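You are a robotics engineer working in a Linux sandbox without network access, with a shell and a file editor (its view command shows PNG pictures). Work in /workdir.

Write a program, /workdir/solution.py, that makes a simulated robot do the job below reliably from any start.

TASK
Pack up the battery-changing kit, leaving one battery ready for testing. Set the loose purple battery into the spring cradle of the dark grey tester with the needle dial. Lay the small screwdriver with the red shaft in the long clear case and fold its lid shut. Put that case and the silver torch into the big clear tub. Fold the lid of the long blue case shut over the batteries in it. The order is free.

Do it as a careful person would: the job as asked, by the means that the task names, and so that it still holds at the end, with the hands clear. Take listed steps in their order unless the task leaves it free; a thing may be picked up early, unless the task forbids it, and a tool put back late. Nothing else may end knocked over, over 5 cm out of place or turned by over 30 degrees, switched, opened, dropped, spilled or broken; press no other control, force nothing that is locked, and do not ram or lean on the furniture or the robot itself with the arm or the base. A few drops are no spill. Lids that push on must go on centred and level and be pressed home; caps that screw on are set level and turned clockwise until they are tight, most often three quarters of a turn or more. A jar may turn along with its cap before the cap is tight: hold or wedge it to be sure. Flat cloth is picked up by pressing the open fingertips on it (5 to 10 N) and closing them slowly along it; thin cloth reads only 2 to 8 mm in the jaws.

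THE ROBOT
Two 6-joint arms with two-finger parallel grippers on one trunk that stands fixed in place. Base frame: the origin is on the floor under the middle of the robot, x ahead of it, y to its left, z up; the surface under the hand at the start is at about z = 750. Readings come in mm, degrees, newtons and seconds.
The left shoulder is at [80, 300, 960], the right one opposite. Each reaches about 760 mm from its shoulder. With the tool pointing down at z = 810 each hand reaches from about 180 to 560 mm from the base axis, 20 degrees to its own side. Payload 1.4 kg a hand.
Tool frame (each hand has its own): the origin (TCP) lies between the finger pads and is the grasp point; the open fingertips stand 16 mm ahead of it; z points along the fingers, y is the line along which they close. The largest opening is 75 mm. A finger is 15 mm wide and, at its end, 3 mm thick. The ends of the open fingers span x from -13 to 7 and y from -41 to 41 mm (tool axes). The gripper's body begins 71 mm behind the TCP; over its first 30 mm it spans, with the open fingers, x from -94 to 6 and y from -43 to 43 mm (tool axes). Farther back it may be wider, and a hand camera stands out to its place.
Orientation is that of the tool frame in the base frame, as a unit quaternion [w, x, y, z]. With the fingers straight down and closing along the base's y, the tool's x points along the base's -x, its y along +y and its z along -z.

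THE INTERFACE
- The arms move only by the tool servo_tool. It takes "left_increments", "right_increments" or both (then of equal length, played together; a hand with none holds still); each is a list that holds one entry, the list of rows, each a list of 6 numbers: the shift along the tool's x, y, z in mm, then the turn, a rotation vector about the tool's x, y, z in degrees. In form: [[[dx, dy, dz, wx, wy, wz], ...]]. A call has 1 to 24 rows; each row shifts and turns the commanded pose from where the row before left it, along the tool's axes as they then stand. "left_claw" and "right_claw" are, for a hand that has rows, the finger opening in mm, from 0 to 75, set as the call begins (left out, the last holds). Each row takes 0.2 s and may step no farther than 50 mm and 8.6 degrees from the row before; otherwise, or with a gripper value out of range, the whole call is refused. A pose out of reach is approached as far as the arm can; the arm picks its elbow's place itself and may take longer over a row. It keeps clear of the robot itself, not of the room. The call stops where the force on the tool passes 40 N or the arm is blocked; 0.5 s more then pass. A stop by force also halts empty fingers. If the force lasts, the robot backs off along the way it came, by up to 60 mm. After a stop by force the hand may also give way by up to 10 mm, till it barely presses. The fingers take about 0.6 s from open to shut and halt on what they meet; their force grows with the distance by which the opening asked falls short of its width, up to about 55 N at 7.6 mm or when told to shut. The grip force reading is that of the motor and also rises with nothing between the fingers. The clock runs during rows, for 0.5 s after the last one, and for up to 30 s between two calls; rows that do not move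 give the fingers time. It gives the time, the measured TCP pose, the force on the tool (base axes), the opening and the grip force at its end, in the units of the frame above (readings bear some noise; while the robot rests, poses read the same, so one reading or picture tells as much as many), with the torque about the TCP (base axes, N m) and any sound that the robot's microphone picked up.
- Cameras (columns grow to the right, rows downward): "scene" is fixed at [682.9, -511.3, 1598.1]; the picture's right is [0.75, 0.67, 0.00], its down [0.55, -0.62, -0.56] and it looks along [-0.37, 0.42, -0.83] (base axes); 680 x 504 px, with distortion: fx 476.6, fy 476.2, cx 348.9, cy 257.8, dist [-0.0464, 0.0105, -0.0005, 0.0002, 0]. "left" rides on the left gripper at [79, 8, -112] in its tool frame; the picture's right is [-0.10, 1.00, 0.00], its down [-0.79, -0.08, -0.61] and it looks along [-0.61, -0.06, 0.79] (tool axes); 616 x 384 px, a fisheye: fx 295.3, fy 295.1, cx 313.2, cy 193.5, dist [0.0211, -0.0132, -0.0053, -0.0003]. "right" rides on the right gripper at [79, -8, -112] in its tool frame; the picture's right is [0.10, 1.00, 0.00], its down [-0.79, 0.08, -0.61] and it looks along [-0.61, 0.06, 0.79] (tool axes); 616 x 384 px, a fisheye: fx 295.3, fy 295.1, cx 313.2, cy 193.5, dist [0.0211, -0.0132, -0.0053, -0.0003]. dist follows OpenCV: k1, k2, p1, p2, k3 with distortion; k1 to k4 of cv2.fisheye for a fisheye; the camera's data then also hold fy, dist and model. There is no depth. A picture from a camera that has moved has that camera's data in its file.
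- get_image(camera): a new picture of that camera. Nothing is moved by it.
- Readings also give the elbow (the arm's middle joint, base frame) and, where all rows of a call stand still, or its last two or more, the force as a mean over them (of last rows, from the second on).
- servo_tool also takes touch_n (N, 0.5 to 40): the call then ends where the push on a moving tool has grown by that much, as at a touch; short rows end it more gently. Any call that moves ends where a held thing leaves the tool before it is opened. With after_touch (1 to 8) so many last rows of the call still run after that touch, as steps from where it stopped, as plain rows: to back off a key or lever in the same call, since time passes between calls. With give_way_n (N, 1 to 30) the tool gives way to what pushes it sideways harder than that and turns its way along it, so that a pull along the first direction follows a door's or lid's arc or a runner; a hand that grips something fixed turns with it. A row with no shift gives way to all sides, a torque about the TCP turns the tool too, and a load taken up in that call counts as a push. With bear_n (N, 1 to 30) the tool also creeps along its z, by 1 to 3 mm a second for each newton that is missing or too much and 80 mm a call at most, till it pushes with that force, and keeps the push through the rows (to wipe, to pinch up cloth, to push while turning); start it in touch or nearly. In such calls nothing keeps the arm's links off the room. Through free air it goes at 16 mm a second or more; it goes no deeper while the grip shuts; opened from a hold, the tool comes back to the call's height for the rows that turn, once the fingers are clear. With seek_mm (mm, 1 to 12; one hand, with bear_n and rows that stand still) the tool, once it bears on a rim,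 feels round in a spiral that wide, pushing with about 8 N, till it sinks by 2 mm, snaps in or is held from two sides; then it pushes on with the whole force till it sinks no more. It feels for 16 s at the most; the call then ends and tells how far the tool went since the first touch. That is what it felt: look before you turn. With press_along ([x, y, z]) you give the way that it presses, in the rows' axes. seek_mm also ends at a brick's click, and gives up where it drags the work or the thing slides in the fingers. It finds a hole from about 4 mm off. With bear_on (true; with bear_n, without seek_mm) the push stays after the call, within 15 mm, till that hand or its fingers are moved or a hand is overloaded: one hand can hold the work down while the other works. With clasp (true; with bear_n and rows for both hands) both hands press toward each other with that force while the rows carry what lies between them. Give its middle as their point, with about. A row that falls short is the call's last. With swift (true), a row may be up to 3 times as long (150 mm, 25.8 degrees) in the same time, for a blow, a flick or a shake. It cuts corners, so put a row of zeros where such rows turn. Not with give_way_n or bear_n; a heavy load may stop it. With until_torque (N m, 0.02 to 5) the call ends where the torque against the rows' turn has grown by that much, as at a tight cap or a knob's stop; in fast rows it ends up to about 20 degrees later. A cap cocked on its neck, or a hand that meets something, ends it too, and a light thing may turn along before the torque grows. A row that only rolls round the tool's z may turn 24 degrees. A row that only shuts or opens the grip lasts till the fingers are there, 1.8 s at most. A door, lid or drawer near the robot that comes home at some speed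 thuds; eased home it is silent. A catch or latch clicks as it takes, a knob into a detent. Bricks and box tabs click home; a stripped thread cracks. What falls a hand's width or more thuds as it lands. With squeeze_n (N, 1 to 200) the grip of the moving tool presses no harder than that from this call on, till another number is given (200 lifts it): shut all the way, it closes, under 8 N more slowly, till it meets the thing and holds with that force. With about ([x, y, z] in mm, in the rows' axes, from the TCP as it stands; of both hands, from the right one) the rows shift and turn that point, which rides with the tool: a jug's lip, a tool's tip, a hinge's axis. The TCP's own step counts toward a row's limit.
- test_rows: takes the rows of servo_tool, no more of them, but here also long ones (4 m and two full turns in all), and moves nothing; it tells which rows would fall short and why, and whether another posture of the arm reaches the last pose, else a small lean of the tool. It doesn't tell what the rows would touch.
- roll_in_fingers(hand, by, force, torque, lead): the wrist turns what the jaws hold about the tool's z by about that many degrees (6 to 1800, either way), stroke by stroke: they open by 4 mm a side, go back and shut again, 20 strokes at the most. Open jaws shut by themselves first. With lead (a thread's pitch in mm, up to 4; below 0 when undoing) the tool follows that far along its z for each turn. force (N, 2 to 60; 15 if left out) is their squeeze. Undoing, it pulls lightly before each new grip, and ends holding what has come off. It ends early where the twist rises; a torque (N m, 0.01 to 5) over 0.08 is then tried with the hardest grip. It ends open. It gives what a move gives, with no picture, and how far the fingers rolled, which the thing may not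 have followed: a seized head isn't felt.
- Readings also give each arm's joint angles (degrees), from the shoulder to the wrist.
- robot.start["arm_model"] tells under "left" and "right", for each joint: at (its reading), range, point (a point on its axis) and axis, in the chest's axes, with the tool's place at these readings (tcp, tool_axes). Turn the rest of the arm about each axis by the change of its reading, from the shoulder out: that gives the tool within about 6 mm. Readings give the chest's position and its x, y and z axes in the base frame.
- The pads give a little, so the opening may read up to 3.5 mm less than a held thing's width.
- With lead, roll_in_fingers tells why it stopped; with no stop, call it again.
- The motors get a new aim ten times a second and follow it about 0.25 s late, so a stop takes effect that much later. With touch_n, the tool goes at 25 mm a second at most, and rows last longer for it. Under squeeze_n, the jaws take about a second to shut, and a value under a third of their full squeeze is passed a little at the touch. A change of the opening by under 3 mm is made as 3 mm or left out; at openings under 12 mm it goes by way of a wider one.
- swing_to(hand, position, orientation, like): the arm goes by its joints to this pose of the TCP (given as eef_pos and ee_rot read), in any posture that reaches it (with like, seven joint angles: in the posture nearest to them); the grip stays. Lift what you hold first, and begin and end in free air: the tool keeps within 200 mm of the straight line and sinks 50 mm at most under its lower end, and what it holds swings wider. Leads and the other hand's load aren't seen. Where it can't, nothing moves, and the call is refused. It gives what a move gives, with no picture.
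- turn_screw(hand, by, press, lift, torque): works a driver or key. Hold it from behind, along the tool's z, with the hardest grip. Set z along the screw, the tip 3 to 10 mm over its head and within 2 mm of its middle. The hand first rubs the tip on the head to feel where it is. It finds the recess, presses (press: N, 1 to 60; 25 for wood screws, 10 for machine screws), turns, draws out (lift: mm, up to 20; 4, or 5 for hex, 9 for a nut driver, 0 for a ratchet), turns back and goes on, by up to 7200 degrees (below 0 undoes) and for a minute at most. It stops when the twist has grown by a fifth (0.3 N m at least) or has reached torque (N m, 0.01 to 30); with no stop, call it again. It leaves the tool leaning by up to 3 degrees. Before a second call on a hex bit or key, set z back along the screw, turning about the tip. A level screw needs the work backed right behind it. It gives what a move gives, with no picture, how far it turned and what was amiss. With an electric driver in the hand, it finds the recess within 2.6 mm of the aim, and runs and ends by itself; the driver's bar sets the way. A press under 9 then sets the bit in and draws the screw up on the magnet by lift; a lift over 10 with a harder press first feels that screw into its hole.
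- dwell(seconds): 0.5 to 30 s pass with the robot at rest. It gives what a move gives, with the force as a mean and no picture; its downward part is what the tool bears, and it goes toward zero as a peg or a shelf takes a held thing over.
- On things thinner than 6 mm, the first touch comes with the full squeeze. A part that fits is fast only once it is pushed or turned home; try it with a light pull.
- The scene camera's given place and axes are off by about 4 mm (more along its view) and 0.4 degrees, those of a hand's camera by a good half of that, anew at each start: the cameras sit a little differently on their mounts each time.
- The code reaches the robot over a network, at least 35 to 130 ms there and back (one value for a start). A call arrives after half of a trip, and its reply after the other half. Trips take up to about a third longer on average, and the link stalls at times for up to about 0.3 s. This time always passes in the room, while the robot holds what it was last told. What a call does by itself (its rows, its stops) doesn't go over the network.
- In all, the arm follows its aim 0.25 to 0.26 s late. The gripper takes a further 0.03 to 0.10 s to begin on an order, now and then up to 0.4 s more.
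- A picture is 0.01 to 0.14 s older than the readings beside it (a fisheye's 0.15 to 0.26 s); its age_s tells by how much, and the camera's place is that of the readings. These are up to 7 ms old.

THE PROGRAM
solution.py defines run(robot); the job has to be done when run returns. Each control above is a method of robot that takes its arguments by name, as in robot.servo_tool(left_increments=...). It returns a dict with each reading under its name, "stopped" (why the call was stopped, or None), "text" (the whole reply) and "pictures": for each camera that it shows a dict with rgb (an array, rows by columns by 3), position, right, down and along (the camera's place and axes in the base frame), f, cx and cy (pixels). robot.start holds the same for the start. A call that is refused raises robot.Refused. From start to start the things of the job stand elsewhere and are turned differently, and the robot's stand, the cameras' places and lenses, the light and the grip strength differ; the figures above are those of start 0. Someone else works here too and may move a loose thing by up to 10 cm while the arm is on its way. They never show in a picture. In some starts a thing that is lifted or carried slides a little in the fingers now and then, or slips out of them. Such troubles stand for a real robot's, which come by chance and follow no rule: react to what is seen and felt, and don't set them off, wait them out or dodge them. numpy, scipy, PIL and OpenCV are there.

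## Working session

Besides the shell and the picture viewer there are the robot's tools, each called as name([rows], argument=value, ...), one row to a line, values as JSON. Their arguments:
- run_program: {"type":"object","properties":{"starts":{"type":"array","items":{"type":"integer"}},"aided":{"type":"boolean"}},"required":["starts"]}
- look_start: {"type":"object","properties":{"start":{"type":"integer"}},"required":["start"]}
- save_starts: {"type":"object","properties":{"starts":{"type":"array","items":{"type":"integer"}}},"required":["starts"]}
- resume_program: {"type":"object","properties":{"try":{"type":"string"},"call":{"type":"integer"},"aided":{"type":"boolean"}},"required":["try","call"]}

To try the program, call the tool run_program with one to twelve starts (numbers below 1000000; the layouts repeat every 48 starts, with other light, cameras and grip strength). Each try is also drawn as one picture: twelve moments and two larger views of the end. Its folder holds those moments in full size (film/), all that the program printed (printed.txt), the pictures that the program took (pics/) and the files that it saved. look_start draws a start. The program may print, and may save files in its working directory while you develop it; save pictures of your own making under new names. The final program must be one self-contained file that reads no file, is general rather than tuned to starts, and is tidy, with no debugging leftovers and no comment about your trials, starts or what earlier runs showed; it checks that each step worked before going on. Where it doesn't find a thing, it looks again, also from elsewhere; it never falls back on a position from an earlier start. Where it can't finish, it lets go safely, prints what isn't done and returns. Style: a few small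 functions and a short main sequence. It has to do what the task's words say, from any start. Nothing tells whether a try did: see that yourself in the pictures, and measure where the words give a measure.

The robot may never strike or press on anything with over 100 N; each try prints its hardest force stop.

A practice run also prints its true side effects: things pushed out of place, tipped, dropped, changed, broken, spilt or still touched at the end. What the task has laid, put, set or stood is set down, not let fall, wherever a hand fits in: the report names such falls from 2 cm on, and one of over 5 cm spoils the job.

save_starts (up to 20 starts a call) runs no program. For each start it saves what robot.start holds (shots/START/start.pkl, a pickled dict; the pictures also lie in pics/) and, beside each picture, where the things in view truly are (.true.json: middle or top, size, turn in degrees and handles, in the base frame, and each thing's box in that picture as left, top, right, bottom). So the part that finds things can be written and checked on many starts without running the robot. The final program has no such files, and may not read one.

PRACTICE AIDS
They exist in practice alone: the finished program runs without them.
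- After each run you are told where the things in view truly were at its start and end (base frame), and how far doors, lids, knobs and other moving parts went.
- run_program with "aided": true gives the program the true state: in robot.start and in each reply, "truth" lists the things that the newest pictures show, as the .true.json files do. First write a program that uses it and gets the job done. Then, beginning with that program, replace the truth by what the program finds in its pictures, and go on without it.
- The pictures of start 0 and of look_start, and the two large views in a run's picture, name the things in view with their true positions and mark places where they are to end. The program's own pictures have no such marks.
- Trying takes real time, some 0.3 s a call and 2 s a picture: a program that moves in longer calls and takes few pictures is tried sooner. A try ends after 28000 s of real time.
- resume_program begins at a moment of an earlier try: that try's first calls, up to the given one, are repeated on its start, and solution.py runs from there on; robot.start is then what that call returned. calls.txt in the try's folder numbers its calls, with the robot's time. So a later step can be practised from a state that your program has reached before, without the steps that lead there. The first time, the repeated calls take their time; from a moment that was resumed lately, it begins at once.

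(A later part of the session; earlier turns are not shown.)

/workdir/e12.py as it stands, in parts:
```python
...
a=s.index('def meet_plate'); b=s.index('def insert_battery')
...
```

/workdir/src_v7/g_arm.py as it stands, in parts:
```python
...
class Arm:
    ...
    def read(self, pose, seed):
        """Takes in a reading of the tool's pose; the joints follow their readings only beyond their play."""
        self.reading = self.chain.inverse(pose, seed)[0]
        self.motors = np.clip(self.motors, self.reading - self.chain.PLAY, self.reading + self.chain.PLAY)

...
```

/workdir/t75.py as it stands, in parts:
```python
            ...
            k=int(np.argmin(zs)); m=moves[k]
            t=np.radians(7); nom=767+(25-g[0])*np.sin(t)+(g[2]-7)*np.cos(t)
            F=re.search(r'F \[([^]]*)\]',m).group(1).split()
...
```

```bash
cd /workdir && python3 - <<'EOF'
s=open('t75.py').read()
s=s.replace("t=np.radians(7); nom=767+(25-g[0])*np.sin(t)+(g[2]-7)*np.cos(t)","""ap=next(x for x in L[i::-1] if 'approach' in x); ax,az=[np.array(a.split(),float)/100 for a in re.findall(r'\\[([^]]*)\\]',ap)]
            v=-(ax*g[0]+np.cross(az,ax)*g[1]+az*g[2]); rot=lambda t:np.array([[np.cos(np.radians(t)),np.sin(np.radians(t))],[-np.sin(np.radians(t)),np.cos(np.radians(t))]])
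            rel=rot(-18)@[-v[1],v[2]]-[25,7]; nom=767+(rot(7)@rel)[1]; g[0]=rel[0]+25""")
open('t75.py','w').write(s)
EOF
python3 t75.py 'runs/0[2-4][0-9]*/log.txt' | grep -v "^03[0-2]\|^02[013-9]" | cut -c1-125
```

```text
041_start52 gx -19 below -4.6 Fz 3.8 spr [3.5] true 0. 1. 2. y-3  seen z [1.3, 2.] presses 1 
022_start27 gx -12 below -4.5 Fz 3.3 spr [3.5] true 0.1 2. 2. y-3  seen z [1.9, 4.7] presses 1 
042_start99 gx -20 below -4.2 Fz 2.6 spr [3.5] true 0. 0. 2. y-3  seen z [1.8, 3.1] presses 1 
040_start50 gx -14 below -4.0 Fz 3.3 spr [3.6] true 0. 0. 2. y-5  seen z [3.9, 3.] presses 1 
033_start37 gx -21 below -4.0 Fz 2.2 spr [3.5] true 0. 0. 2. y-3  seen z [2.7, 3.8] presses 1 
022_start31 gx -16 below -3.7 Fz 2.9 spr [3.6] true 0. 0. 4. y-3  seen z [4.6, 3.2] presses 1 
033_start34 gx -15 below -3.5 Fz 5.2 spr [3.5] true -0. 0. 3. y-4  seen z [3.9, 3.9] presses 1 
022_start28 gx -19 below -3.5 Fz 0.9 spr [3.5] true 0. 0. 2. y-3  seen z [3.2, 2.9] presses 1 
042_start102 gx -21 below -3.5 Fz 1.9 spr [3.5] true -0.1 -1. 2. y-4  seen z [3., 3.8] presses 1 
022_start30 gx -19 below -3.2 Fz 2.2 spr [3.5] true 0. -0. 2. y-5  seen z [4.7, 2.5] presses 1 
039_start34 gx -15 below -3.2 Fz 5.6 spr [3.6, 3.3] true 0. 0. 3. y-4  seen z [3.8, 4.] presses 1 
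033_start35 gx -15 below -3.2 Fz 2.9 spr [3.5] true -1. 1. 2. y-3  seen z [3.3, 3.6] presses 1 
039_start43 gx -20 below -3.2 Fz 3. spr [3.5] true 0. 0. 2. y-3  seen z [3.6, 1.6] presses 1 
042_start96 gx -14 below -3.1 Fz 3.1 spr [3.6] true -0. 0. 4. y-4  seen z [3.2, 1.8] presses 1 
042_start103 gx -17 below -3.0 Fz 6. spr [3.6] true 0. 0. 3. y-2  seen z [6.3, 1.8] presses 1 
022_start32 gx -18 below -2.9 Fz 0.5 spr [3.5] true 0.1 1. 2. y-3  seen z [2.5, 9.4] presses 0 RETRY
039_start38 gx -16 below -2.9 Fz 2.4 spr [3.5] true 0. 1. 2. y-4  seen z [2.7, 5.9] presses 3 
039_start40 gx -16 below -2.9 Fz 4.5 spr [3.6, 3.3] true -0. -1. 3. y-3  seen z [5.8, 4.1] presses 1 
040_start47 gx -13 below -2.9 Fz 2.2 spr [3.6] true -0. 0. 3. y-7  seen z [3., 3.7] presses 1 
042_start106 gx -15 below -2.8 Fz 4.3 spr [3.5] true 0. 1. 2. y-5  seen z [3.8, 3.7] presses 4 RETRY
041_start56 gx -20 below -2.8 Fz 3.3 spr [3.5] true -0.1 -1. 2. y-4  seen z [5.2, 1.6] presses 1 
040_start82 gx -15 below -2.8 Fz 5.6 spr [3.5] true -0. -1. 3. y-4  seen z [5.1, 3.8] presses 1 
041_start91 gx -21 below -2.7 Fz 2.8 spr [3.5] true -0. -1. 3. y-2  seen z [5.4, 2.4] presses 1 
040_start46 gx -16 below -2.6 Fz 5. spr [3.6] true 0.1 1. 2. y-3  seen z [4.5, 1.4] presses 1 
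040_start45 gx -19 below -2.5 Fz 5.5 spr [3.6] true 0. 0. 3. y-1  seen z [5.2, 3.] presses 1 
033_start36 gx -18 below -2.4 Fz 4.4 spr [3.6] true -0. -1. 3. y-2  seen z [4.9, 1.7] presses 1 
022_start33 gx -17 below -2.2 Fz 6.1 spr [3.6] true -0. 0. 3. y-1  seen z [5.5, 2.1] presses 2 
041_start68 gx -14 below -2.2 Fz 3.1 spr [3.6] true 0. 0. 3. y-4  seen z [4.5, 3.9] presses 1 
039_start41 gx -15 below -2.1 Fz 3.8 spr [3.5] true 0. -0. 3. y-3  seen z [4.4, 3.3] presses 1 
022_start32 gx -11 below -2.0 Fz 3.8 spr [3.5] true 0.2 1. 3. y-4  seen z [1.9, 3.5] presses 2 
041_start90 gx -16 below -1.9 Fz 3.4 spr [3.6] true 0. 1. 2. y-2  seen z [3.1, 1.9] presses 1 
042_start107 gx -15 below -1.8 Fz 4.9 spr [3.6] true 0. -1. 3. y-3  seen z [5., 2.8] presses 2 
039_start44 gx -16 below -1.6 Fz 5.9 spr [3.7] true 0. 0. 3. y-1  seen z [6.4, 2.9] presses 1 
042_start105 gx -16 below -1.3 Fz 7.2 spr [3.6] true -0. -1. 4. y-3  seen z [4.9, 3.5] presses 1 
042_start97 gx -13 below -1.1 Fz 6.5 spr [3.5] true -0. -1. 3. y-3  seen z [4.6, 4.5] presses 1 
042_start107 gx -17 below 0.4 Fz 2.9 spr [2, -0] true 0.1 2. 6. y0  seen z [10.1, 2.4] presses 1 RETRY
033_start39 gx -15 below 0.9 Fz 6.1 spr [1.7, 0.1] true -0.1 -1. 6. y5  seen z [9.8, 2.1] presses 1 
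022_start33 gx -14 below 1.0 Fz 2.5 spr [3.1, 0.6, -0] true 0.1 1. 6. y-1  seen z [12.2, 1.6] presses 0 RETRY
042_start97 gx -15 below 1.2 Fz 6.7 spr [3.3, 1.5, -0] true -1. 0. 6. y0  seen z [9.9, 4.3] presses 2 RETRY
042_start107 gx -16 below 1.2 Fz 2.9 spr [2.1, 1.1, -0] true 0. 1. 6. y-1  seen z [9., 2.7] presses 1 RETRY
041_start56 gx -14 below 1.4 Fz 3.9 spr [2.5, -0] true 0. 1. 6. y1  seen z [10.2, 3.1] presses 1 RETRY
041_start53 gx -13 below 1.5 Fz 7.1 spr [2, 1.7, -0] true 1.1 0.9 6. y1  seen z [12., 3.] presses 1 
```

```bash
cd /workdir; wc -l src/*.py; cat src/j_steps.py
```

```text
   95 src/a_geometry.py
  113 src/b_chain.py
  226 src/c_views.py
  156 src/d_room.py
   93 src/e_things.py
  148 src/f_finding.py
  167 src/g_arm.py
  173 src/h_bench.py
  245 src/i_carry.py
  338 src/j_steps.py
   37 src/k_main.py
  129 src/z_dev.py
 1920 total
# ---------------------------------------------------------------- the steps of the job

CASE_FLOOR, TUB_FLOOR, CRADLE_FLOOR = TABLE + 4, TABLE + 7, TABLE + 10
PLATE, SEAT = 25, 17        # in the tester's frame: the x of the plus contact and the z of a seated battery's axis
TILT = 18                   # of the battery as its plus end goes in


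def either_end(pose):
    return [pose, pose @ turn(180 * Z)]


def stow(bench, thing, holder, half_size, choose_spots):
    """Lays a thing into a holder of the given half length and width, unless it lies there already."""
    def inside():
        return np.all(abs(apply(inv(holder.pose), thing.points())[:, :2]) < half_size)

    bench.locate(holder, thing)
    if not inside():
        spots = choose_spots(bench)
        put_down(bench, take_up(bench, thing, spots), spots, holder)
    if not inside():
        raise Trouble(f"the {thing.name} does not lie in the {holder.name}")
    holder.contents.append(thing)


def screwdriver_spots(bench):
    poses = [(cost, pose) for cost, y in ((0, -8), (0.7, -14)) for pose in either_end(bench.clear_case.pose @ shift([0, y, 4]))]
    return Spots(poses, CASE_FLOOR, bench.room(bench.screwdriver))


def stow_screwdriver(bench):
    stow(bench, bench.screwdriver, bench.clear_case, (106, 34), screwdriver_spots)
    bench.things.remove(bench.screwdriver)


class Stroke(NamedTuple):
    """A route to behind an open lid, and the poses that lead from there down onto the shut lid."""
    cost: float
    arm: Arm
    route: Route
    arc: np.ndarray


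def plan_stroke(bench, case, size):
    _, width, height = size
    tips = np.array([apply(case.pose @ hinge(width, height, angle), [0, 13 - width / 2, height + 10])
                     for angle in np.linspace(120, 0, 13)])
    hand, room, others = hand_shape(0), bench.room(), bench.room(case)

    def rate(option, budget):
        arm, yaw, lean = option
        bearing = heading(tips[6] - arm.chain.points[0])
        arc = np.array([shift(tip) for tip in tips - tips[6]]) @ leaning(arm.chain, tips[6], bearing + yaw, lean) @ shift(-15 * Z)
        cost = max(arm.chain.reach(pose)[1] for pose in arc[4::4]) + others.crowding(arc, hand).max()
        route = route_to(arm.chain, arc[0], hand, room, budget - cost) if cost < budget else None
        return route and Stroke(cost + route.cost, arm, route, arc)

    return cheapest([((lean / 15) ** 2 + abs(yaw) / 100, (arm, yaw, lean)) for arm in bench.arms
                     for yaw in both_ways((0, 35, 70, 100)) for lean in (0, 10, 20, 30, 40)], rate, BUDGET)


def shut_lid(bench, case, size, shut):
    bench.locate(case)
    stroke = plan_stroke(bench, case, size)
    if not stroke:
        raise Trouble(f"neither hand can get behind the lid of the {case.name}")
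    arm = stroke.arm
    arc = approach(bench, arm, case, stroke.route, close_look=False, claw=0) @ inv(stroke.arc[0]) @ stroke.arc
    arm.slide(arc[0], pace=12)
    arm.way_out = [raised(arc[-1], hand_shape(0), FREE_AIR)]
    arm.follow(arc[1:])
    latched = "click" in arm.reply["text"] or any(
        arm.press(shift(-4 * Z) @ arc[-1], -force * Z) < 1 or "click" in arm.reply["text"] for force in (4, 8, 12))
    arm.way_out = [shift(30 * Z) @ arc[-1], stroke.route.top]
    arm.withdraw(rest=2)
    arm.set_jaws(75)
    views = [bench.look(arm), bench.overlook()]
    case.kind = max(case.kind, shut, key=lambda kind: fit_outline(kind, case.pose, views).agreement)
    case.known = case.find(views[:1])
    if case.kind is not shut or not latched:
        raise Trouble(f"the lid of the {case.name} is not shut")


def shut_clear_case(bench):
    shut_lid(bench, bench.clear_case, CLEAR_SIZE, CLEAR_SHUT)


def shut_blue_case(bench):
    shut_lid(bench, bench.blue_case, BLUE_SIZE, BLUE_SHUT)


RIM = Grasp((0,), 108, 0, 14, 40, 40, (0, 6, 12))


def drag_tub(bench, move):
    """Slides the tub over the table by its rim."""
    tub, rim = bench.tub, Thing("tub", TUB, 0, RIM)
    put_back(bench)
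    side = min((tub.pose @ turn(angle * Z) for angle in range(0, 360, 90)), key=lambda side: side[0, 1])
    plan = plan_pick(bench, rim, side @ shift([0, 109, 0]) @ turn(-10 * X), bench.room())
    arm, goal = plan.arm, approach(bench, plan.arm, tub, plan.route, close_look=False, claw=RIM.opening)
    arm.slide(goal, pace=8)
    arm.settle(goal)
    arm.set_jaws(0, squeeze_n=15)
    arm.way_out = [shift(move) @ pose for pose in arm.way_out]
    try:
        arm.slide(shift(move) @ goal, pace=6, rest=2)
    finally:
        arm.set_jaws(RIM.opening)
        tub.move_to(arm.pose @ inv(goal) @ tub.pose, dragged=True)
        tub.lay(tub.pose, TABLE)
        tub.known = False
    bench.locate(tub)


def reach_tub(bench, plan):
    """Gives the outcome of plan(), having pulled the tub nearer if there was none."""
    tub, here, outcome = bench.tub, bench.tub.pose, plan()
    room, shape = bench.room(tub, *tub.contents), balls(tub.kind.bulk, 4)
    arm = min(bench.arms, key=lambda arm: norm(arm.chain.points[0] - here[:3, 3]))
    for length, angle in itertools.product((30, 55, 80, 105), (0, 25, -25, 50, -50)):
        move = apply(turn(angle * Z), length * arm.inward(here))
        if not outcome and room.clearance(between(here, shift(move) @ here, 15), shape).min() > 0:
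            tub.move_to(shift(0.8 * move) @ here)
            helps = plan()
            tub.move_to(here)
            if helps:
                drag_tub(bench, move)
                outcome = plan()
                break
    if not outcome:
        raise Trouble("neither hand reaches into the tub")
    return outcome


def return_tub(bench):
    if norm(bench.tub.drift) > 35:
        drag_tub(bench, -bench.tub.drift)


def case_spots(bench, side):
    poses = [(cost, pose) for cost, y in ((0, -12), (1.5, -24)) for pose in either_end(bench.tub.pose @ turn(side * Z) @ shift([0, y, 7]))]
    return Spots(poses, TUB_FLOOR, bench.room(bench.clear_case))


def torch_spots(bench, case_pose):
    """Places on the tub's floor beside a case that has the given pose."""
    case, tub = bench.clear_case, bench.tub
    lengthwise = 90 * round(heading((inv(tub.pose) @ case_pose)[:3, 0]) / 90)
    side = min((lengthwise, lengthwise + 180), key=lambda side: apply(inv(tub.pose @ turn(side * Z)), case_pose[:3, 3])[1])
    poses = [(abs(x) / 30, pose) for x in (-14, 0, 14) for y in (44, 54, 64)
             for pose in either_end(tub.pose @ turn(side * Z) @ shift([x, y, 7]))]
    others = [thing.points() for thing in bench.things if thing not in (case, bench.torch) and thing.known]
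    return Spots(poses, TUB_FLOOR, Room(others + [apply(case_pose, case.kind.bulk)]))


class Side(NamedTuple):
    cost: float
    angle: float


def choose_case_spots(bench):
    """The case's places on that side of the tub which also leaves a good way in for the torch."""
    def rate(side, budget):
        spots = case_spots(bench, side)
        first = plan_carry(bench, bench.clear_case, spots, budget)
        second = first and plan_carry(bench, bench.torch, torch_spots(bench, spots.poses[0][1]), budget - first.cost)
        return second and Side(first.cost + second.cost, side)

    bench.locate(bench.torch)
    side = reach_tub(bench, lambda: cheapest([(0, 90), (0, 270), (3, 0), (3, 180)], rate, 1.4 * BUDGET))
    return case_spots(bench, side.angle)


def choose_torch_spots(bench):
    reach_tub(bench, lambda: plan_carry(bench, bench.torch, torch_spots(bench, bench.clear_case.pose)))
    return torch_spots(bench, bench.clear_case.pose)


def stow_case(bench):
    stow(bench, bench.clear_case, bench.tub, (125, 125), choose_case_spots)


def stow_torch(bench):
    stow(bench, bench.torch, bench.tub, (125, 125), choose_torch_spots)


def in_cradle(tester, x, z, tilt, y=0.0):
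    """The battery's pose with the middle of its plus end at x, y and z and its minus end raised by tilt."""
    return tester.pose @ shift([x, y, z]) @ turn(tilt * Y) @ shift([-25, 0, -7])


def off_seat(bench):
    """How far the battery's minus and plus ends are from their seats, along the tester's axes."""
    ends = apply(inv(bench.tester.pose) @ bench.battery.pose, [[-25, 0, 7], [25, 0, 7]])
    return ends - [[PLATE - 50, 0, SEAT], [PLATE, 0, SEAT]]


def between_contacts(bench):
    return np.all(abs(off_seat(bench)) < [[4, 6, 13], [4, 6, 10]])


def on_cradle(bench):
    return np.all(abs(off_seat(bench)) < 18) and not any(arm.held is bench.battery for arm in bench.arms)


def rises_freely(bench, arm, move):
    """Lifts the hand a little out of the cradle and tells whether the tester stayed; if not, goes back down."""
    start, before = arm.pose, bench.look(arm)
    arm.slide(shift(move) @ start, pace=3, rest=5)
    if not came_along(apply(bench.tester.pose, block((-50, -22, 20), (50, 18, 20), 1)), before, bench.look(arm)):
        return True
    arm.slide(start, pace=3, rest=5)
    return False


def slip_out(bench, arm):
    """Lets go of the battery and draws the fingers out gently, as one of them may stick between it and a rail."""
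    let_go(arm, CRADLE_FLOOR + 2)
    arm.send(6 * [arm.aim])
    fingers = arm.pose[:3, 2]
    for steep in (0.5, 0, 1.5, 0):
        if rises_freely(bench, arm, 18 * unit(steep * Z - fingers)):
            break
    arm.way_out[0] = shift(15 * unit(Z - fingers)) @ arm.pose
    arm.withdraw()


def meet_plate(bench, arm, grip):
    """Slides the battery along the cradle till it nudges the plate; gives the grip, corrected if it has slid in the fingers."""
    tester = bench.tester
    for lift in (2, 3.5, 3.5, 2, 2):
        before = tester.pose
        arm.slide(in_cradle(tester, PLATE + 2, SEAT + lift, TILT) @ grip, pace=3, rest=2)
        bench.confirm(tester, [bench.look(arm)])
        touched = apply(inv(before), tester.pose[:3, 3])[0] > 0.8
        beyond = apply(inv(tester.pose) @ arm.pose @ inv(grip), [25, 0, 7])[0] - PLATE
        if touched and abs(beyond) < 2:
            return grip
        if touched or beyond > 1:
            grip = shift(beyond * X) @ grip
    raise Trouble("the battery does not get to the plate")


def insert_battery(bench):
    """Sets the battery's plus end against the cradle's plate and levels it, which pushes the spring back."""
    battery, tester = bench.battery, bench.tester
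    if norm(tester.drift) > 38:
        raise Trouble("another try would push the tester out of its place")
    entry = PLATE - 6, SEAT + 3, TILT
    spots = Spots([(0, in_cradle(tester, *entry))], CRADLE_FLOOR, bench.room(battery),
                  in_cradle(tester, PLATE + 6, SEAT + 2, 3), ((0, 42), (2, 36)), station=-6)
    arm = take_up(bench, battery, spots)
    goal = bring(bench, arm, spots, tester)
    grip = inv(in_cradle(tester, *entry)) @ goal
    arm.slide(shift(7 * Z) @ goal, pace=8)
    arm.settle(shift(7 * Z) @ goal)
    arm.slide(goal, pace=3)
    arm.settle(goal, tolerance=2, tries=2)
    grip = meet_plate(bench, arm, grip)
    push = apply(tester.pose, [0.15, 0.15 * np.sign(goal[:3, 2] @ tester.pose[:3, 1]), -1]) - tester.pose[:3, 3]
    arm.follow([in_cradle(tester, PLATE + 1, SEAT, tilt) @ grip for tilt in (TILT, TILT, 16, 14, 12, 10, 8, 7)],
               forces=[force * push for force in (1, 2, 3, 4, 5, 6, 6, 6)], rest=2)
    slip_out(bench, arm)


def free_battery(bench):
    """Lays a battery that lies askew in the cradle back on the table, unless the spring has hold of it."""
    battery = bench.battery
    plan = plan_pick(bench, battery, battery.pose, bench.room(battery))
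    pick(bench, battery, plan)
    if rises_freely(bench, plan.arm, 16 * Z):
        put_back(bench)
    else:
        slip_out(bench, plan.arm)


ASTRIDE = Grasp((0,), 7, 21, 9, 9, 9, (0, 10, 19, 27, 35, 43))


def plan_press(bench):
    """The best arm and route to bring the fingertips astride the battery in its seat."""
    seat = in_cradle(bench.tester, PLATE, SEAT, 0)
    return plan_pick(bench, Thing("cradle", BATTERY, 0, ASTRIDE), seat, bench.room(bench.battery))


def inspect_cradle(bench):
    """Finds the battery in pictures from two sides, which tell its height too."""
    tester, battery, plan, views = bench.tester, bench.battery, plan_press(bench), []
    arm, top = plan.arm, plan.route.top
    bench.use(arm)
    for distance in (130, 0):
        arm.swing(arm.chain.motors_for(shift(distance * arm.inward(top)) @ top)[0], claw=75)
        views.append(bench.look(arm))
    tester.known, battery.known = tester.find(views), battery.find(views, freedoms=LOOSE)
    if not (tester.known and battery.known):
        raise Trouble("the battery is not to be seen in the tester")
    if between_contacts(bench):
        at_plate = shift(-off_seat(bench)[1, 0] * tester.pose[:3, 0]) @ battery.pose
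        battery.pose = fit_outline(BATTERY, at_plate, views, LOOSE[1:], (5, 3, 3, 3)).pose


def press_battery(bench):
    """Presses the battery down with the fingertips astride it, nearer to its higher end."""
    plan, tester = plan_press(bench), bench.tester
    arm = plan.arm
    minus, plus = off_seat(bench)
    _, y, z = (minus + plus) / 2
    goal = approach(bench, arm, tester, plan.route, claw=ASTRIDE.opening)
    along, across = tester.pose[:3, 0], tester.pose[:3, 1]
    goal = shift(np.clip(1.5 * (plus[2] - minus[2]), -10, 10) * along + np.clip(y, -1.5, 1.5) * across) @ goal
    fingers = unit(goal[:3, 2] - along * (along @ goal[:3, 2]))
    astride = shift((y - np.clip(y, -1.5, 1.5)) * across + z * Z) @ goal
    arm.slide(shift(-10 * fingers) @ astride, pace=8)
    arm.settle(shift(-10 * fingers) @ astride)
    arm.slide(astride, pace=4)
    arm.press(goal, 8 * unit(fingers / 2 - Z))
    arm.relax()
    arm.way_out[0] = shift(-32 * fingers) @ arm.pose
    arm.withdraw()


def load_battery(bench):
    battery, tester = bench.battery, bench.tester
    bench.locate(tester, battery)
    if on_cradle(bench) and not (between_contacts(bench) and off_seat(bench)[0, 2] < 8):
        free_battery(bench)
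    if not on_cradle(bench):
        insert_battery(bench)
    for allowed in (1.4, 1.9, 2.3, 2.8):
        inspect_cradle(bench)
        heights = off_seat(bench)[:, 2]
        if not between_contacts(bench):
            break
        if heights.mean() < allowed and heights.max() < allowed + 1.6:
            return
        press_battery(bench)
    raise Trouble("the battery does not sit in the cradle")
```

```bash
cd /workdir; cat src/g_arm.py
```

```text
# ---------------------------------------------------------------- moving an arm

class Arm:
    """Moves one hand to true poses, making up for the friction in its soft joints."""
    FRICTION = np.array([0.36, 0.65, 0.3, 0.22, 0.38, 0.3])     # degrees that a joint trails its aim

    def __init__(self, robot, side):
        self.robot, self.side, self.chain = robot, side, Chain(robot.start, side)
        self.motors = self.chain.home
        self.note(robot.start)
        self.aim = self.motors = self.reading
        self.adrift = False
        self.way_out = [shift(40 * Z) @ self.pose]
        self.take(None)

    def take(self, thing, hold=None):
        self.held, self.hold = thing, hold
        self.load, self.weight = (thing.as_load(hold), thing.grasp.weight * Z) if thing else (NOTHING, 0 * Z)

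    def inward(self, pose):
        """The level direction from a pose to the arm's foot."""
        return unit((self.chain.points[0] - pose[:3, 3]) * [1, 1, 0])

    def note(self, reply):
        w, *xyz = reply[f"{self.side}_ee_rot"]
        pose = frame(Rotation.from_quat([*xyz, w]).as_matrix().T, reply[f"{self.side}_eef_pos"])
        self.read(pose, np.array(reply[f"{self.side}_joint angles"])[self.chain.used])
        self.gap, self.reply = reply[f"{self.side}_finger_gap"], reply

    def read(self, pose, seed):
        """Takes in a reading of the tool's pose; the joints follow their readings only beyond their play."""
        self.reading = self.chain.inverse(pose, seed)[0]
        self.motors = np.clip(self.motors, self.reading - self.chain.PLAY, self.reading + self.chain.PLAY)

    @property
    def links(self):
        return self.motors + self.chain.sag(self.motors)

    @property
    def pose(self):
        return self.chain.true_pose(self.links, self.chain.errors)

    def body(self):
        """The arm, its hand and its load as balls in the base frame."""
        joints = self.chain.forward(self.motors)[1]
        links = np.linspace(joints[:-1], joints[1:], 10).reshape(-1, 3)
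        return np.vstack([balls(links, 55), placed(self.pose, np.vstack([hand_shape(int(self.gap)), self.load]))])

    def rows(self, start, end):
        step = inv(self.chain.forward(start)[0]) @ self.chain.forward(end)[0]
        if norm(step[:3, 3]) < 49 and norm(angles(step)) < 8.5:
            return [np.r_[step[:3, 3], angles(step)].tolist()]
        return self.rows(start, (start + end) / 2) + self.rows((start + end) / 2, end)

    def send(self, aims, claw=None, **options):
        rows = [row for start, end in zip([self.aim, *aims], aims) for row in self.rows(start, end)]
        if claw is not None:
            options[f"{self.side}_claw"] = float(claw)
        for aim in aims:
            self.motors = np.clip(self.motors, aim - self.FRICTION - 0.2, aim + self.FRICTION + 0.2)
        for first in range(0, len(rows), 24):
            self.note(self.robot.servo_tool(**{f"{self.side}_increments": [rows[first:first + 24]]}, **options))
            hitch = self.reply["stopped"] or ("out of reach" in self.reply["text"] and "a pose is out of reach")
            if hitch:
                break
        self.aim, self.adrift = (self.reading, True) if hitch else (aims[-1], self.adrift)
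        self.check_load()
        if hitch and "left the tool" in hitch:
            self.send(aims[np.argmin(norm(np.subtract(aims, self.reading), axis=1)):])
        elif hitch:
            raise Trouble(f"the {self.side} arm stopped: {hitch}")

    def check_load(self):
        if self.held and self.gap < self.held.grasp.width - 7:
            thing = self.held
            thing.lay(self.pose @ self.hold, TABLE)
            thing.known = False
            self.take(None)
            raise Trouble(f"the {thing.name} slipped out of the fingers")

    def resting_aim(self):
        """The aim that just bears the load where the arm stands."""
        return self.motors + self.chain.strain(self.motors, self.weight)

    def drive(self, targets, rest=0, forces=None, **options):
        """Takes the motors through the targets, aiming ahead of them by their friction and by the force to bear with at each."""
        lag, aims = np.clip(self.aim - self.resting_aim(), -self.FRICTION - 0.6, self.FRICTION + 0.6), []
        for start, end, force in zip([self.motors, *targets], targets, forces or itertools.repeat(0 * Z)):
            lag = np.clip(lag + 4 * (end - start), np.minimum(lag, -self.FRICTION), np.maximum(lag, self.FRICTION))
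            aims.append(end + lag + self.chain.strain(end, force + self.weight))
        self.send(aims + aims[-1:] * rest, **options)

    def follow(self, poses, **options):
        targets = [self.motors]
        for pose in poses:
            targets.append(self.chain.motors_for(pose, targets[-1])[0])
        self.drive(targets[1:], **options)

    def slide(self, goal, pace=20, **options):
        """Goes straight to a pose; pace is the length of a row."""
        self.follow(between(self.pose, goal, pace), **options)
        if norm(difference(goal, self.pose)[:3]) > 12:
            raise Trouble(f"something is in the way of the {self.side} hand")

    def settle(self, goal, tolerance=1.5, tries=4):
        """Corrects what is left of the way to a pose, and gives how far off the hand has stayed."""
        for _ in range(tries):
            miss = difference(goal, self.pose)
            if norm(miss[:3]) < tolerance and norm(miss[3:]) < 1.5:
                break
            self.follow([goal])
        return norm(difference(goal, self.pose)[:3])

    def press(self, pose, force):
        """Goes to a pose and bears there with a force; gives how far above the pose the hand has stayed."""
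        motors = self.chain.motors_for(pose, self.motors)[0]
        strain = self.chain.strain(motors, force)
        end = motors + strain + np.clip(strain, -self.FRICTION, self.FRICTION)
        self.send([self.aim + share * (end - self.aim) for share in (0.35, 0.7, 1, 1, 1)])
        return self.pose[2, 3] - pose[2, 3]

    def relax(self):
        """Stops pushing on whatever the hand touches."""
        if abs(self.aim - self.resting_aim()).max() > 0.25:
            self.send([self.resting_aim()] * 2)

    def swing(self, end, **options):
        """Goes through free air to the motors' angles, lifting the shoulder on the way if the hand would dip."""
        self.withdraw()
        if self.adrift:
            self.anchor()
        shape = np.vstack([hand_shape(75), self.load])

        def path(shares, lift):
            return self.motors + np.outer(shares, end - self.motors) - np.outer(np.sin(np.pi * shares), [0, lift, 0, 0, 0, 0])

        for lift in range(0, 30, 3):
            poses = [self.chain.true_pose(q + self.chain.sag(q), self.chain.errors) for q in path(np.linspace(0, 1, 11), lift)]
            heights = [lowest(pose, shape) for pose in poses]
            if min(heights) > min(FREE_AIR, heights[0], heights[-1]) - 5:
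                break
        steps = np.array([difference(*pair) for pair in zip(poses, poses[1:])])
        count = int(10 * max(norm(steps[:, :3], axis=1).max() / 42, norm(steps[:, 3:], axis=1).max() / 8)) + 1
        paces = np.cumsum([0.4] + [1] * count + [0.4])
        self.drive(path(paces / paces[-1], lift), rest=2, **options)
        if abs(end - self.motors).max() > 6:
            raise Trouble(f"the {self.side} arm fell short of a pose")

    def anchor(self):
        """Gives the arm a known aim again: the sum of its rows drifts, and a stop takes the aim away."""
        self.aim, self.adrift = self.resting_aim(), False
        pose = self.chain.forward(self.aim)[0]
        *xyz, w = Rotation.from_matrix(pose[:3, :3]).as_quat().tolist()
        self.note(self.robot.swing_to(hand=self.side, position=pose[:3, 3].tolist(), orientation=[w, *xyz],
                                      like=self.reply[f"{self.side}_joint angles"]))

    def withdraw(self, **options):
        """Goes back up to free air the way it came down."""
        if self.way_out:
            stations = [self.pose] + self.way_out
            self.way_out = stations[-1:]
            self.follow([pose for leg, pace in zip(zip(stations, stations[1:]), (12, 25, 25)) for pose in between(*leg, pace)], **options)
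            self.way_out = []

    def set_jaws(self, opening, **options):
        self.relax()
        self.send([self.aim], claw=opening, **options)
```

```bash
cd /workdir; cat src/h_bench.py src/i_carry.py src/k_main.py
```

```text
# ---------------------------------------------------------------- the bench: both arms and the things

class Grasp(NamedTuple):
    """How a thing is taken across its length."""
    stations: tuple     # where along it
    height: float       # of the gripped line above its underside
    depth: float        # how far ahead of the TCP that line lies
    width: float
    opening: float      # of the jaws as they come down round it
    release: float      # of the jaws as they let it go
    rolls: tuple        # how far the hand may lean sideways as it picks
    weight: float = 0   # in newtons
    keep_off: float = 0  # how far the fingers stay from its middle


class Thing:
    """A thing of the job; sure is the agreement from which a sighting of it counts."""

    def __init__(self, name, kind, sure, grasp=None):
        self.name, self.kind, self.sure, self.grasp = name, kind, sure, grasp
        self.pose, self.known, self.contents, self.vain_searches = None, False, [], 0
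        self.drift = np.zeros(3)        # how far the robot's own work has shifted it

    def move_to(self, pose, dragged=False):
        """Notes a new pose; a leap that was not dragged is taken for someone else's doing."""
        for thing in self.contents:
            thing.move_to(pose @ inv(self.pose) @ thing.pose)
        if self.pose is not None and (dragged or norm(pose[:3, 3] - self.pose[:3, 3]) < 30):
            self.drift += pose[:3, 3] - self.pose[:3, 3]
        self.pose = pose

    def lay(self, line, base):
        """Notes that it lies on a floor of the given height, under the line along which it was held."""
        self.move_to(shift([*line[:2, 3], base]) @ turn(heading(line[:3, 0]) * Z))

    def find(self, views, area=None, margin=0.0, freedoms=FLAT):
        """Looks for it within the area, or else round its last place, and tells whether it was seen."""
        base, hints = (TABLE, []) if self.pose is None else (self.pose[2, 3], [self.pose])
        reach = 115 + np.ptp(self.kind.bulk[:, 0]) / 2
        area = area or (self.pose[:2, 3] - reach, self.pose[:2, 3] + reach)
        sighting = search(self.kind, views, area, base, hints, freedoms)
        if sighting.agreement < self.sure + margin:
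            return False
        self.move_to(sighting.pose)
        self.known = True
        return True

    def find_in_place(self, views):
        """Tells whether it can be made out just where it is expected."""
        sighting = fit_outline(self.kind, self.pose, views)
        if sighting.agreement > self.sure - 0.15:
            self.move_to(sighting.pose)
        return sighting.agreement > self.sure - 0.15

    def points(self):
        return apply(self.pose, self.kind.bulk)

    def as_load(self, hold):
        """Its shape in the frame of the tool that holds it."""
        corners = np.vstack([part[0] for part in self.kind.parts])
        return balls(apply(hold @ shift(-self.grasp.height * Z), np.vstack([corners[::3], self.kind.bulk[::13]])))


class Bench:
    LOOKOUTS = np.array([           # joint angles from which either hand overlooks its half of the table
        (8, 5, 105, 84, 90, 0), (48, 22, 84, 80, 80, 25), (25, 36, 64, 72, 100, -15),
        (3, 24, 86, 52, 90, -65), (-20, 16, 94, 78, 84, 5)])
    PARKED = np.array([-68, 21, 90, 68, 90, 0])

    def __init__(self, robot):
        self.robot, self.arms = robot, [Arm(robot, side) for side in ("left", "right")]
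        self.screwdriver = Thing("screwdriver", SCREWDRIVER, 0.65, Grasp((-15, -40), 6.5, 11, 13, 28, 23, (0, 10, 20)))
        self.torch = Thing("torch", TORCH, 0.45, Grasp((-20, -45, 5), 17, 3, 30, 46, 38, (0, 12, 24), 1.9))
        self.battery = Thing("battery", BATTERY, 0.6, Grasp((-15, -10, 0, 12), 7, 12.5, 14, 25, 19, (0, 10, 20, 30)))
        self.clear_case = Thing("clear case", CLEAR_OPEN, 0.5, Grasp((26, -26, 38, -38), 14, 8, 68, 75, 75, (0, 6, 12), 0.9, 18))
        self.blue_case = Thing("blue case", BLUE_OPEN, 0.5)
        self.tester = Thing("tester", TESTER, 0.55)
        self.tub = Thing("tub", TUB, 0.55)
        self.things = [value for value in vars(self).values() if isinstance(value, Thing)]
        self.calibration = self.area = self.at_work = None

    def survey(self):
        """Shows the table to both hands' cameras, calibrates the arms on these pictures and finds the things."""
        views = []
        for arm in self.arms[::-1]:
            own = [View(self.robot.start["pictures"][arm.side], arm.chain, arm.links)]
            for lookout in self.LOOKOUTS:
                arm.swing(lookout)
                own.append(self.picture(arm))
            arm.swing(self.PARKED)
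            find_fingertips(arm.chain, own)
            views += own
        views.append(self.picture())
        self.calibration = Calibration([arm.chain for arm in self.arms], views)
        self.area = work_area(views)
        for thing in self.things:
            thing.find(views, self.area)

    def use(self, arm):
        """Gets the other arm out of the way."""
        if self.at_work not in (arm, None):
            self.at_work.swing(self.PARKED)
        self.at_work = arm

    def stand_clear(self):
        self.use(None)

    def picture(self, arm=None):
        camera = arm.side if arm else "scene"
        picture = self.robot.get_image(camera=camera)["pictures"][camera]
        if not arm:
            return View(picture)
        arm.read(camera_pose(picture) @ inv(arm.chain.mount), arm.motors)
        return View(picture, arm.chain, arm.links, arm.gap)

    def look(self, arm):
        """A view from a hand's camera, which also serves to keep the calibration up to date."""
        view = self.picture(arm)
        self.calibration.add(view)
        if arm.held:
            view.hide(placed(arm.pose @ arm.hold @ shift(-arm.held.grasp.height * Z), balls(arm.held.kind.bulk, 4)))
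        return view

    def overlook(self):
        """A view from the scene camera."""
        view = self.picture()
        view.pose = self.calibration.survey[-1].pose
        for arm in self.arms:
            view.hide(arm.body())
        return view

    def locate(self, *needed):
        """Looks again for all things whose place is not known, since they may be needed or in the way."""
        for thing in self.things:
            if not thing.known and thing.vain_searches < 2 and not self.seek(thing):
                thing.vain_searches += 1
        for thing in needed:
            if not thing.known:
                raise Trouble(f"the {thing.name} is nowhere to be seen")

    def seek(self, thing):
        """Looks for a thing from more and more places."""
        last_place = np.array([400, 1, TABLE]) if thing.pose is None else thing.pose[:3, 3]
        views = []
        for arm in [arm for arm in self.arms if arm.held] or sorted(self.arms, key=lambda arm: norm(arm.chain.points[0] - last_place)):
            self.use(arm)
            for lookout in sorted(self.LOOKOUTS, key=lambda q: norm(arm.chain.forward(q)[0][:3, 3] - last_place)):
                arm.swing(lookout, claw=None if arm.held else 75)
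                views += [self.look(arm)]
                if len(views) > 1 and thing.find(views + [self.overlook()], self.area, margin=0.15):
                    return True
        return thing.find(views + [self.overlook()], self.area)

    def confirm(self, thing, views):
        """Checks that a thing is still about where it was, and gives the small correction of its pose."""
        before, points = thing.pose, thing.points()
        thing.known = thing.find(views, margin=-0.15) and norm(thing.points() - points, axis=1).max() < 15
        if not thing.known:
            raise Trouble(f"the {thing.name} is not where it was")
        return thing.pose @ inv(before)

    def mind_others(self, views, *own):
        """Makes sure that none of the other things on the table has been moved, maybe into the way."""
        for thing in self.things:
            if thing.known and thing not in own and thing.pose[2, 3] < TABLE + 1:
                before, agreement = thing.pose, fit_outline(thing.kind, thing.pose, views).agreement
                if agreement < thing.sure and thing.find(views, margin=max(0.65, agreement + 0.25) - thing.sure):
                    if norm(difference(thing.pose, before)[:3]) > 15:
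                        raise Trouble(f"the {thing.name} has been moved")
                    thing.move_to(before)

    def room(self, *without):
        return Room([thing.points() for thing in self.things if thing.known and thing not in without])
# ---------------------------------------------------------------- planning to pick and place

BUDGET = 45
VIA_TABLE = Route(9)        # stands for laying a thing down somewhere else first


class Plan(NamedTuple):
    """A hold is the pose, in the tool's frame, of the line along which a thing is gripped."""
    cost: float
    arm: Arm
    hold: np.ndarray
    route: Route


class Detour(NamedTuple):
    cost: float
    plan: Plan
    pose: np.ndarray


class Spots(NamedTuple):
    """Where a thing may be laid: (cost, pose) pairs, the height of the floor there, and the room round it.

    sequel is a pose that the thing is to be brought to from there, rolls are the (cost, angle)
    pairs by which the hand has to lean sideways, and it has to grip behind the station.
    """
    poses: list
    floor: float
    room: Room
    sequel: np.ndarray = None
    rolls: tuple = ()
    station: float = np.inf


def both_ways(values):
    return np.unique([sign * value for value in values for sign in (1, -1)])


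def holds(grasp):
    """The ways to hold a thing, as (cost, hold) pairs."""
    for x, flip, pitch in itertools.product(grasp.stations, (0, 180), both_ways((0, 11, 22, 32, 42))):
        hold = shift(grasp.depth * Z) @ inv(shift(x * X) @ turn(pitch * Y) @ turn(flip * Z) @ DOWN)
        covered = apply(inv(hold), [[5, 0, 16], [6, 0, 0], [-5, 0, 16], [-20, 0, 1]])[:, 0]
        if not grasp.keep_off or min(covered * np.sign(x)) > grasp.keep_off:
            yield abs(abs(x) - abs(grasp.stations[0])) / 20 + (pitch / 20) ** 2, hold


def tools_at(thing, poses, hold, rolls):
    """The tool's poses with the held thing at each of the poses and the hand leaning sideways by each roll."""
    leans = np.array([shift(thing.grasp.height * Z) @ turn(roll * X) @ inv(hold) for roll in rolls])
    return (np.array(poses)[:, None] @ leans).reshape(-1, 4, 4)


def pick_route(arm, thing, pose, hold, room, budget):
    rolls = both_ways(thing.grasp.rolls)
    wanted = tools_at(thing, [pose], hold, rolls)
    goals = raised(wanted, hand_shape(thing.grasp.width + 2), pose[2, 3] + 1)
    shallow = (goals - wanted)[:, 2, 3] / abs(apply(inv(hold), [[5, 0, 16], [-5, 0, 16]])[:, 2].min())
    costs = np.where(shallow < 0.65, 5 * (rolls / rolls.max()) ** 2 + 12 * shallow ** 2, np.inf)
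    return best_route(arm.chain, costs, goals, hand_shape(thing.grasp.opening), room, budget)


def place_route(arm, thing, hold, spots, budget):
    if apply(inv(hold), thing.grasp.depth * Z)[0] > spots.station:
        return None
    hand, load = hand_shape(thing.grasp.release), thing.as_load(hold)
    ease, most = (25, 43) if max(thing.grasp.rolls) > 15 else (13, 27)
    leans = spots.rolls or [((roll / ease) ** 2, roll) for roll in (0, 10, 19, 27, 35, 43) if roll <= most]
    roll_costs, rolls = zip(*{(cost, sign * roll) for cost, roll in leans for sign in (1, -1)})
    costs, poses = zip(*spots.poses)
    costs = np.add.outer(costs, roll_costs).ravel()
    goals = raised(tools_at(thing, poses, hold, rolls), np.vstack([hand, load]), spots.floor)
    if spots.sequel is not None:
        ends = tools_at(thing, [spots.sequel], hold, rolls)
        costs = costs + np.where(arm.chain.may_reach(shift(-8 * arm.inward(ends[0])) @ ends),
                                 spots.room.crowding(ends, hand[hand[:, 2] < -5]), np.inf)
    brushing = load + 0.1 * (load.mean(0) - load)
    return best_route(arm.chain, costs, goals, np.vstack([hand, brushing]), spots.room, budget, balls(load[:, :3], 2))


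def plan_carry(bench, thing, spots, budget=BUDGET, detour=VIA_TABLE):
    """The best arm, hold and way to pick a thing up so that it can be laid on one of the spots."""
    room = bench.room(thing)

    def rate(option, budget):
        arm, hold = option
        pick = pick_route(arm, thing, thing.pose, hold, room, budget) or detour
        place = pick and place_route(arm, thing, hold, spots, budget - pick.cost)
        return place and Plan(pick.cost + place.cost, arm, hold, pick)

    return cheapest([(cost, (arm, hold)) for arm in bench.arms for cost, hold in holds(thing.grasp)], rate, budget)


def plan_pick(bench, thing, pose, room):
    """The best arm, hold and way to get the jaws round a thing at a pose."""
    def rate(option, budget):
        route = pick_route(option[0], thing, pose, option[1], room, budget)
        return route and Plan(route.cost, *option, route)

    plan = cheapest([(2 * cost, (arm, hold)) for arm in bench.arms for cost, hold in holds(thing.grasp)], rate, 2 * BUDGET)
    if not plan:
        raise Trouble(f"neither hand reaches the {thing.name}")
    return plan


def table_spots(bench, thing, arm, hold):
    """For each way that a thing may point, the nearest free places on the table where an arm can have it with a hold."""
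    room, (edge, _), shape, spots = bench.room(thing), bench.area[0], balls(thing.kind.bulk[::7], 10), []
    for yaw in range(0, 360, 20):
        poses = np.array([flat_pose(*where) for where in lattice(edge + np.arange(60, 400, 40), np.arange(-400, 410, 40), [yaw])])
        costs = room.crowding(poses, shape) + [norm(difference(pose, thing.pose) / [150, 150, 150, 90, 90, 90]) for pose in poses]
        costs[~arm.chain.may_reach(shift(-25 * arm.inward(thing.pose)) @ tools_at(thing, poses, hold, [0]))] = np.inf
        spots += [(costs[i], poses[i]) for i in np.argsort(costs)[:8]]
    return Spots(spots, TABLE, room)


def plan_detour(bench, thing, plan):
    """A plan to lay a thing where the plan's arm can take it with the plan's hold, and that spot."""
    spots = table_spots(bench, thing, plan.arm, plan.hold)

    def rate(pose, budget):
        pick = pick_route(plan.arm, thing, pose, plan.hold, spots.room, budget)
        first = pick and plan_carry(bench, thing, spots._replace(poses=[(0, pose)]), budget - pick.cost, None)
        return first and Detour(first.cost + pick.cost, first, pose)

    return cheapest(spots.poses, rate, BUDGET)


# ---------------------------------------------------------------- picking and placing

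SQUEEZE = 30


def approach(bench, arm, thing, route, close_look=True, claw=None):
    """Goes down a route till just short of its goal, looking at the thing that it leads to; gives the corrected goal."""
    bench.use(arm)
    arm.swing(arm.chain.motors_for(route.top)[0], claw=None if arm.held else 75)
    arm.anchor()
    views = [bench.look(arm), bench.overlook()]
    bench.mind_others(views, thing, arm.held)
    change = bench.confirm(thing, views) if thing else np.eye(4)
    if claw is not None:
        arm.set_jaws(claw)
    arm.way_out = [route.top]
    arm.slide(change @ route.near, rest=2)
    if thing and close_look:
        change = bench.confirm(thing, [bench.look(arm), bench.overlook()]) @ change
    arm.way_out = [change @ route.near, route.top]
    arm.settle(change @ route.near, tolerance=2)
    return change @ route.goal


def pick(bench, thing, plan):
    arm, grasp = plan.arm, thing.grasp
    goal = approach(bench, arm, thing, plan.route, claw=grasp.opening)
    arm.slide(goal, pace=8)
    if arm.settle(goal) > 5:
        raise Trouble(f"the jaws do not get round the {thing.name}")
    if lowest(goal, hand_shape(grasp.opening)) < thing.pose[2, 3]:
        arm.press(shift(-2 * Z) @ goal, -2 * Z)     # the lower fingertip has to follow the table to get under the thing
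    else:
        arm.relax()
    arm.send([arm.aim], claw=0, squeeze_n=SQUEEZE)
    if not grasp.width - 5 < arm.gap < grasp.width + 3:
        arm.set_jaws(grasp.opening)
        thing.known = False
        raise Trouble(f"the jaws missed the {thing.name}")
    line = inv(arm.pose) @ thing.pose @ shift(grasp.height * Z)
    along, across = unit(line[:3, 0] * [1, 0, 1]), np.sign(line[1, 1]) * Y
    centred = line[:3, 3] - line[:3, 1] * line[1, 3] / line[1, 1]
    arm.take(thing, frame([along, across, np.cross(along, across)], centred))
    arm.way_out = [shift(20 * Z) @ arm.pose] + arm.way_out[1:]


def let_go(arm, base):
    """Opens the jaws as far as there is room for them, and notes where the thing now lies."""
    thing, line = arm.held, arm.pose @ arm.hold
    arm.take(None)
    thing.lay(line, base)
    arm.set_jaws(thing.grasp.release)
    if arm.gap < thing.grasp.release - 2:
        arm.set_jaws(arm.gap)


def lower(arm, goal):
    """Tells whether the load got to its floor; if it has tipped in the fingers, a light grip lets it swing back level."""
    arm.follow(between(arm.pose, goal, 8))
    if arm.settle(goal, tolerance=2, tries=2) > 5:
        arm.set_jaws(0, squeeze_n=6)
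        if arm.settle(goal, tolerance=3) > 12:
            arm.set_jaws(0, squeeze_n=SQUEEZE)
            return False
    return True


def bring(bench, arm, spots, target):
    """Carries the load till just short of one of the spots, and gives the tool's pose there."""
    route = place_route(arm, arm.held, arm.hold, spots, np.inf)
    if not route:
        raise Trouble(f"there is no way to lay the {arm.held.name} down as it is held")
    return approach(bench, arm, target, route)


def put_down(bench, arm, spots, target=None):
    thing = arm.held
    if not lower(arm, bring(bench, arm, spots, target)):
        for other in target.contents if target else []:
            other.known = False
        raise Trouble(f"something is in the way of the {thing.name}")
    let_go(arm, spots.floor)
    arm.withdraw(rest=2)
    view = bench.look(arm)
    thing.known = (thing.find_in_place([view]) or (thing is bench.torch and gleams(view, thing.pose))
                   or thing.find([view], margin=-0.15))
    if not thing.known:
        raise Trouble(f"the {thing.name} is not to be seen where it was laid")


def put_back(bench):
    """Lays whatever is in a hand back on the table."""
    for arm in bench.arms:
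        if arm.held:
            spots = table_spots(bench, arm.held, arm, arm.hold)
            spots.poses.append((0, flat_pose(*arm.held.pose[:2, 3], heading(arm.held.pose[:3, 0]))))
            put_down(bench, arm, spots)


def take_up(bench, thing, spots):
    """Gets a thing into a hand that can lay it on one of the spots, and gives that hand's arm."""
    for arm in bench.arms:
        if arm.held is thing and place_route(arm, thing, arm.hold, spots, np.inf):
            return arm
    put_back(bench)
    bench.locate(thing)
    plan = plan_carry(bench, thing, spots)
    if plan and plan.route.goal is None:
        detour = plan_detour(bench, thing, plan)
        if detour:
            pick(bench, thing, detour.plan)
            put_down(bench, detour.plan.arm, Spots([(0, detour.pose)], TABLE, bench.room(thing)))
        plan = plan_carry(bench, thing, spots, detour=None)
    if not plan:
        raise Trouble(f"neither hand can take the {thing.name} to its place")
    pick(bench, thing, plan)
    return plan.arm
# ---------------------------------------------------------------- the job

JOB = {     # each step with its words and the step that it has to wait for
    Bench.survey: ("find the things", None),
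    shut_blue_case: ("shut the blue case", Bench.survey),
    stow_screwdriver: ("lay the screwdriver in the clear case", Bench.survey),
    shut_clear_case: ("shut the clear case", stow_screwdriver),
    load_battery: ("set the battery into the tester", Bench.survey),
    stow_case: ("put the clear case into the tub", shut_clear_case),
    stow_torch: ("put the torch into the tub", Bench.survey),
    return_tub: ("push the tub back to its place", Bench.survey),
}


def attempt(bench, step, tries=4):
    """Takes a step, beginning it anew after trouble, and tells whether it got done."""
    for _ in range(tries):
        try:
            step(bench)
            return True
        except (Trouble, bench.robot.Refused) as trouble:
            print(f"{step.__name__}: {trouble}")
    return False


def run(robot):
    bench, done = Bench(robot), {None}
    for step in 2 * list(JOB):
        if step not in done and JOB[step][1] in done:
            if attempt(bench, step):
                done.add(step)
            else:
                attempt(bench, put_back)
    attempt(bench, Bench.stand_clear)
    for step in JOB:
        if step not in done:
            print("Not done:", JOB[step][0])
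```

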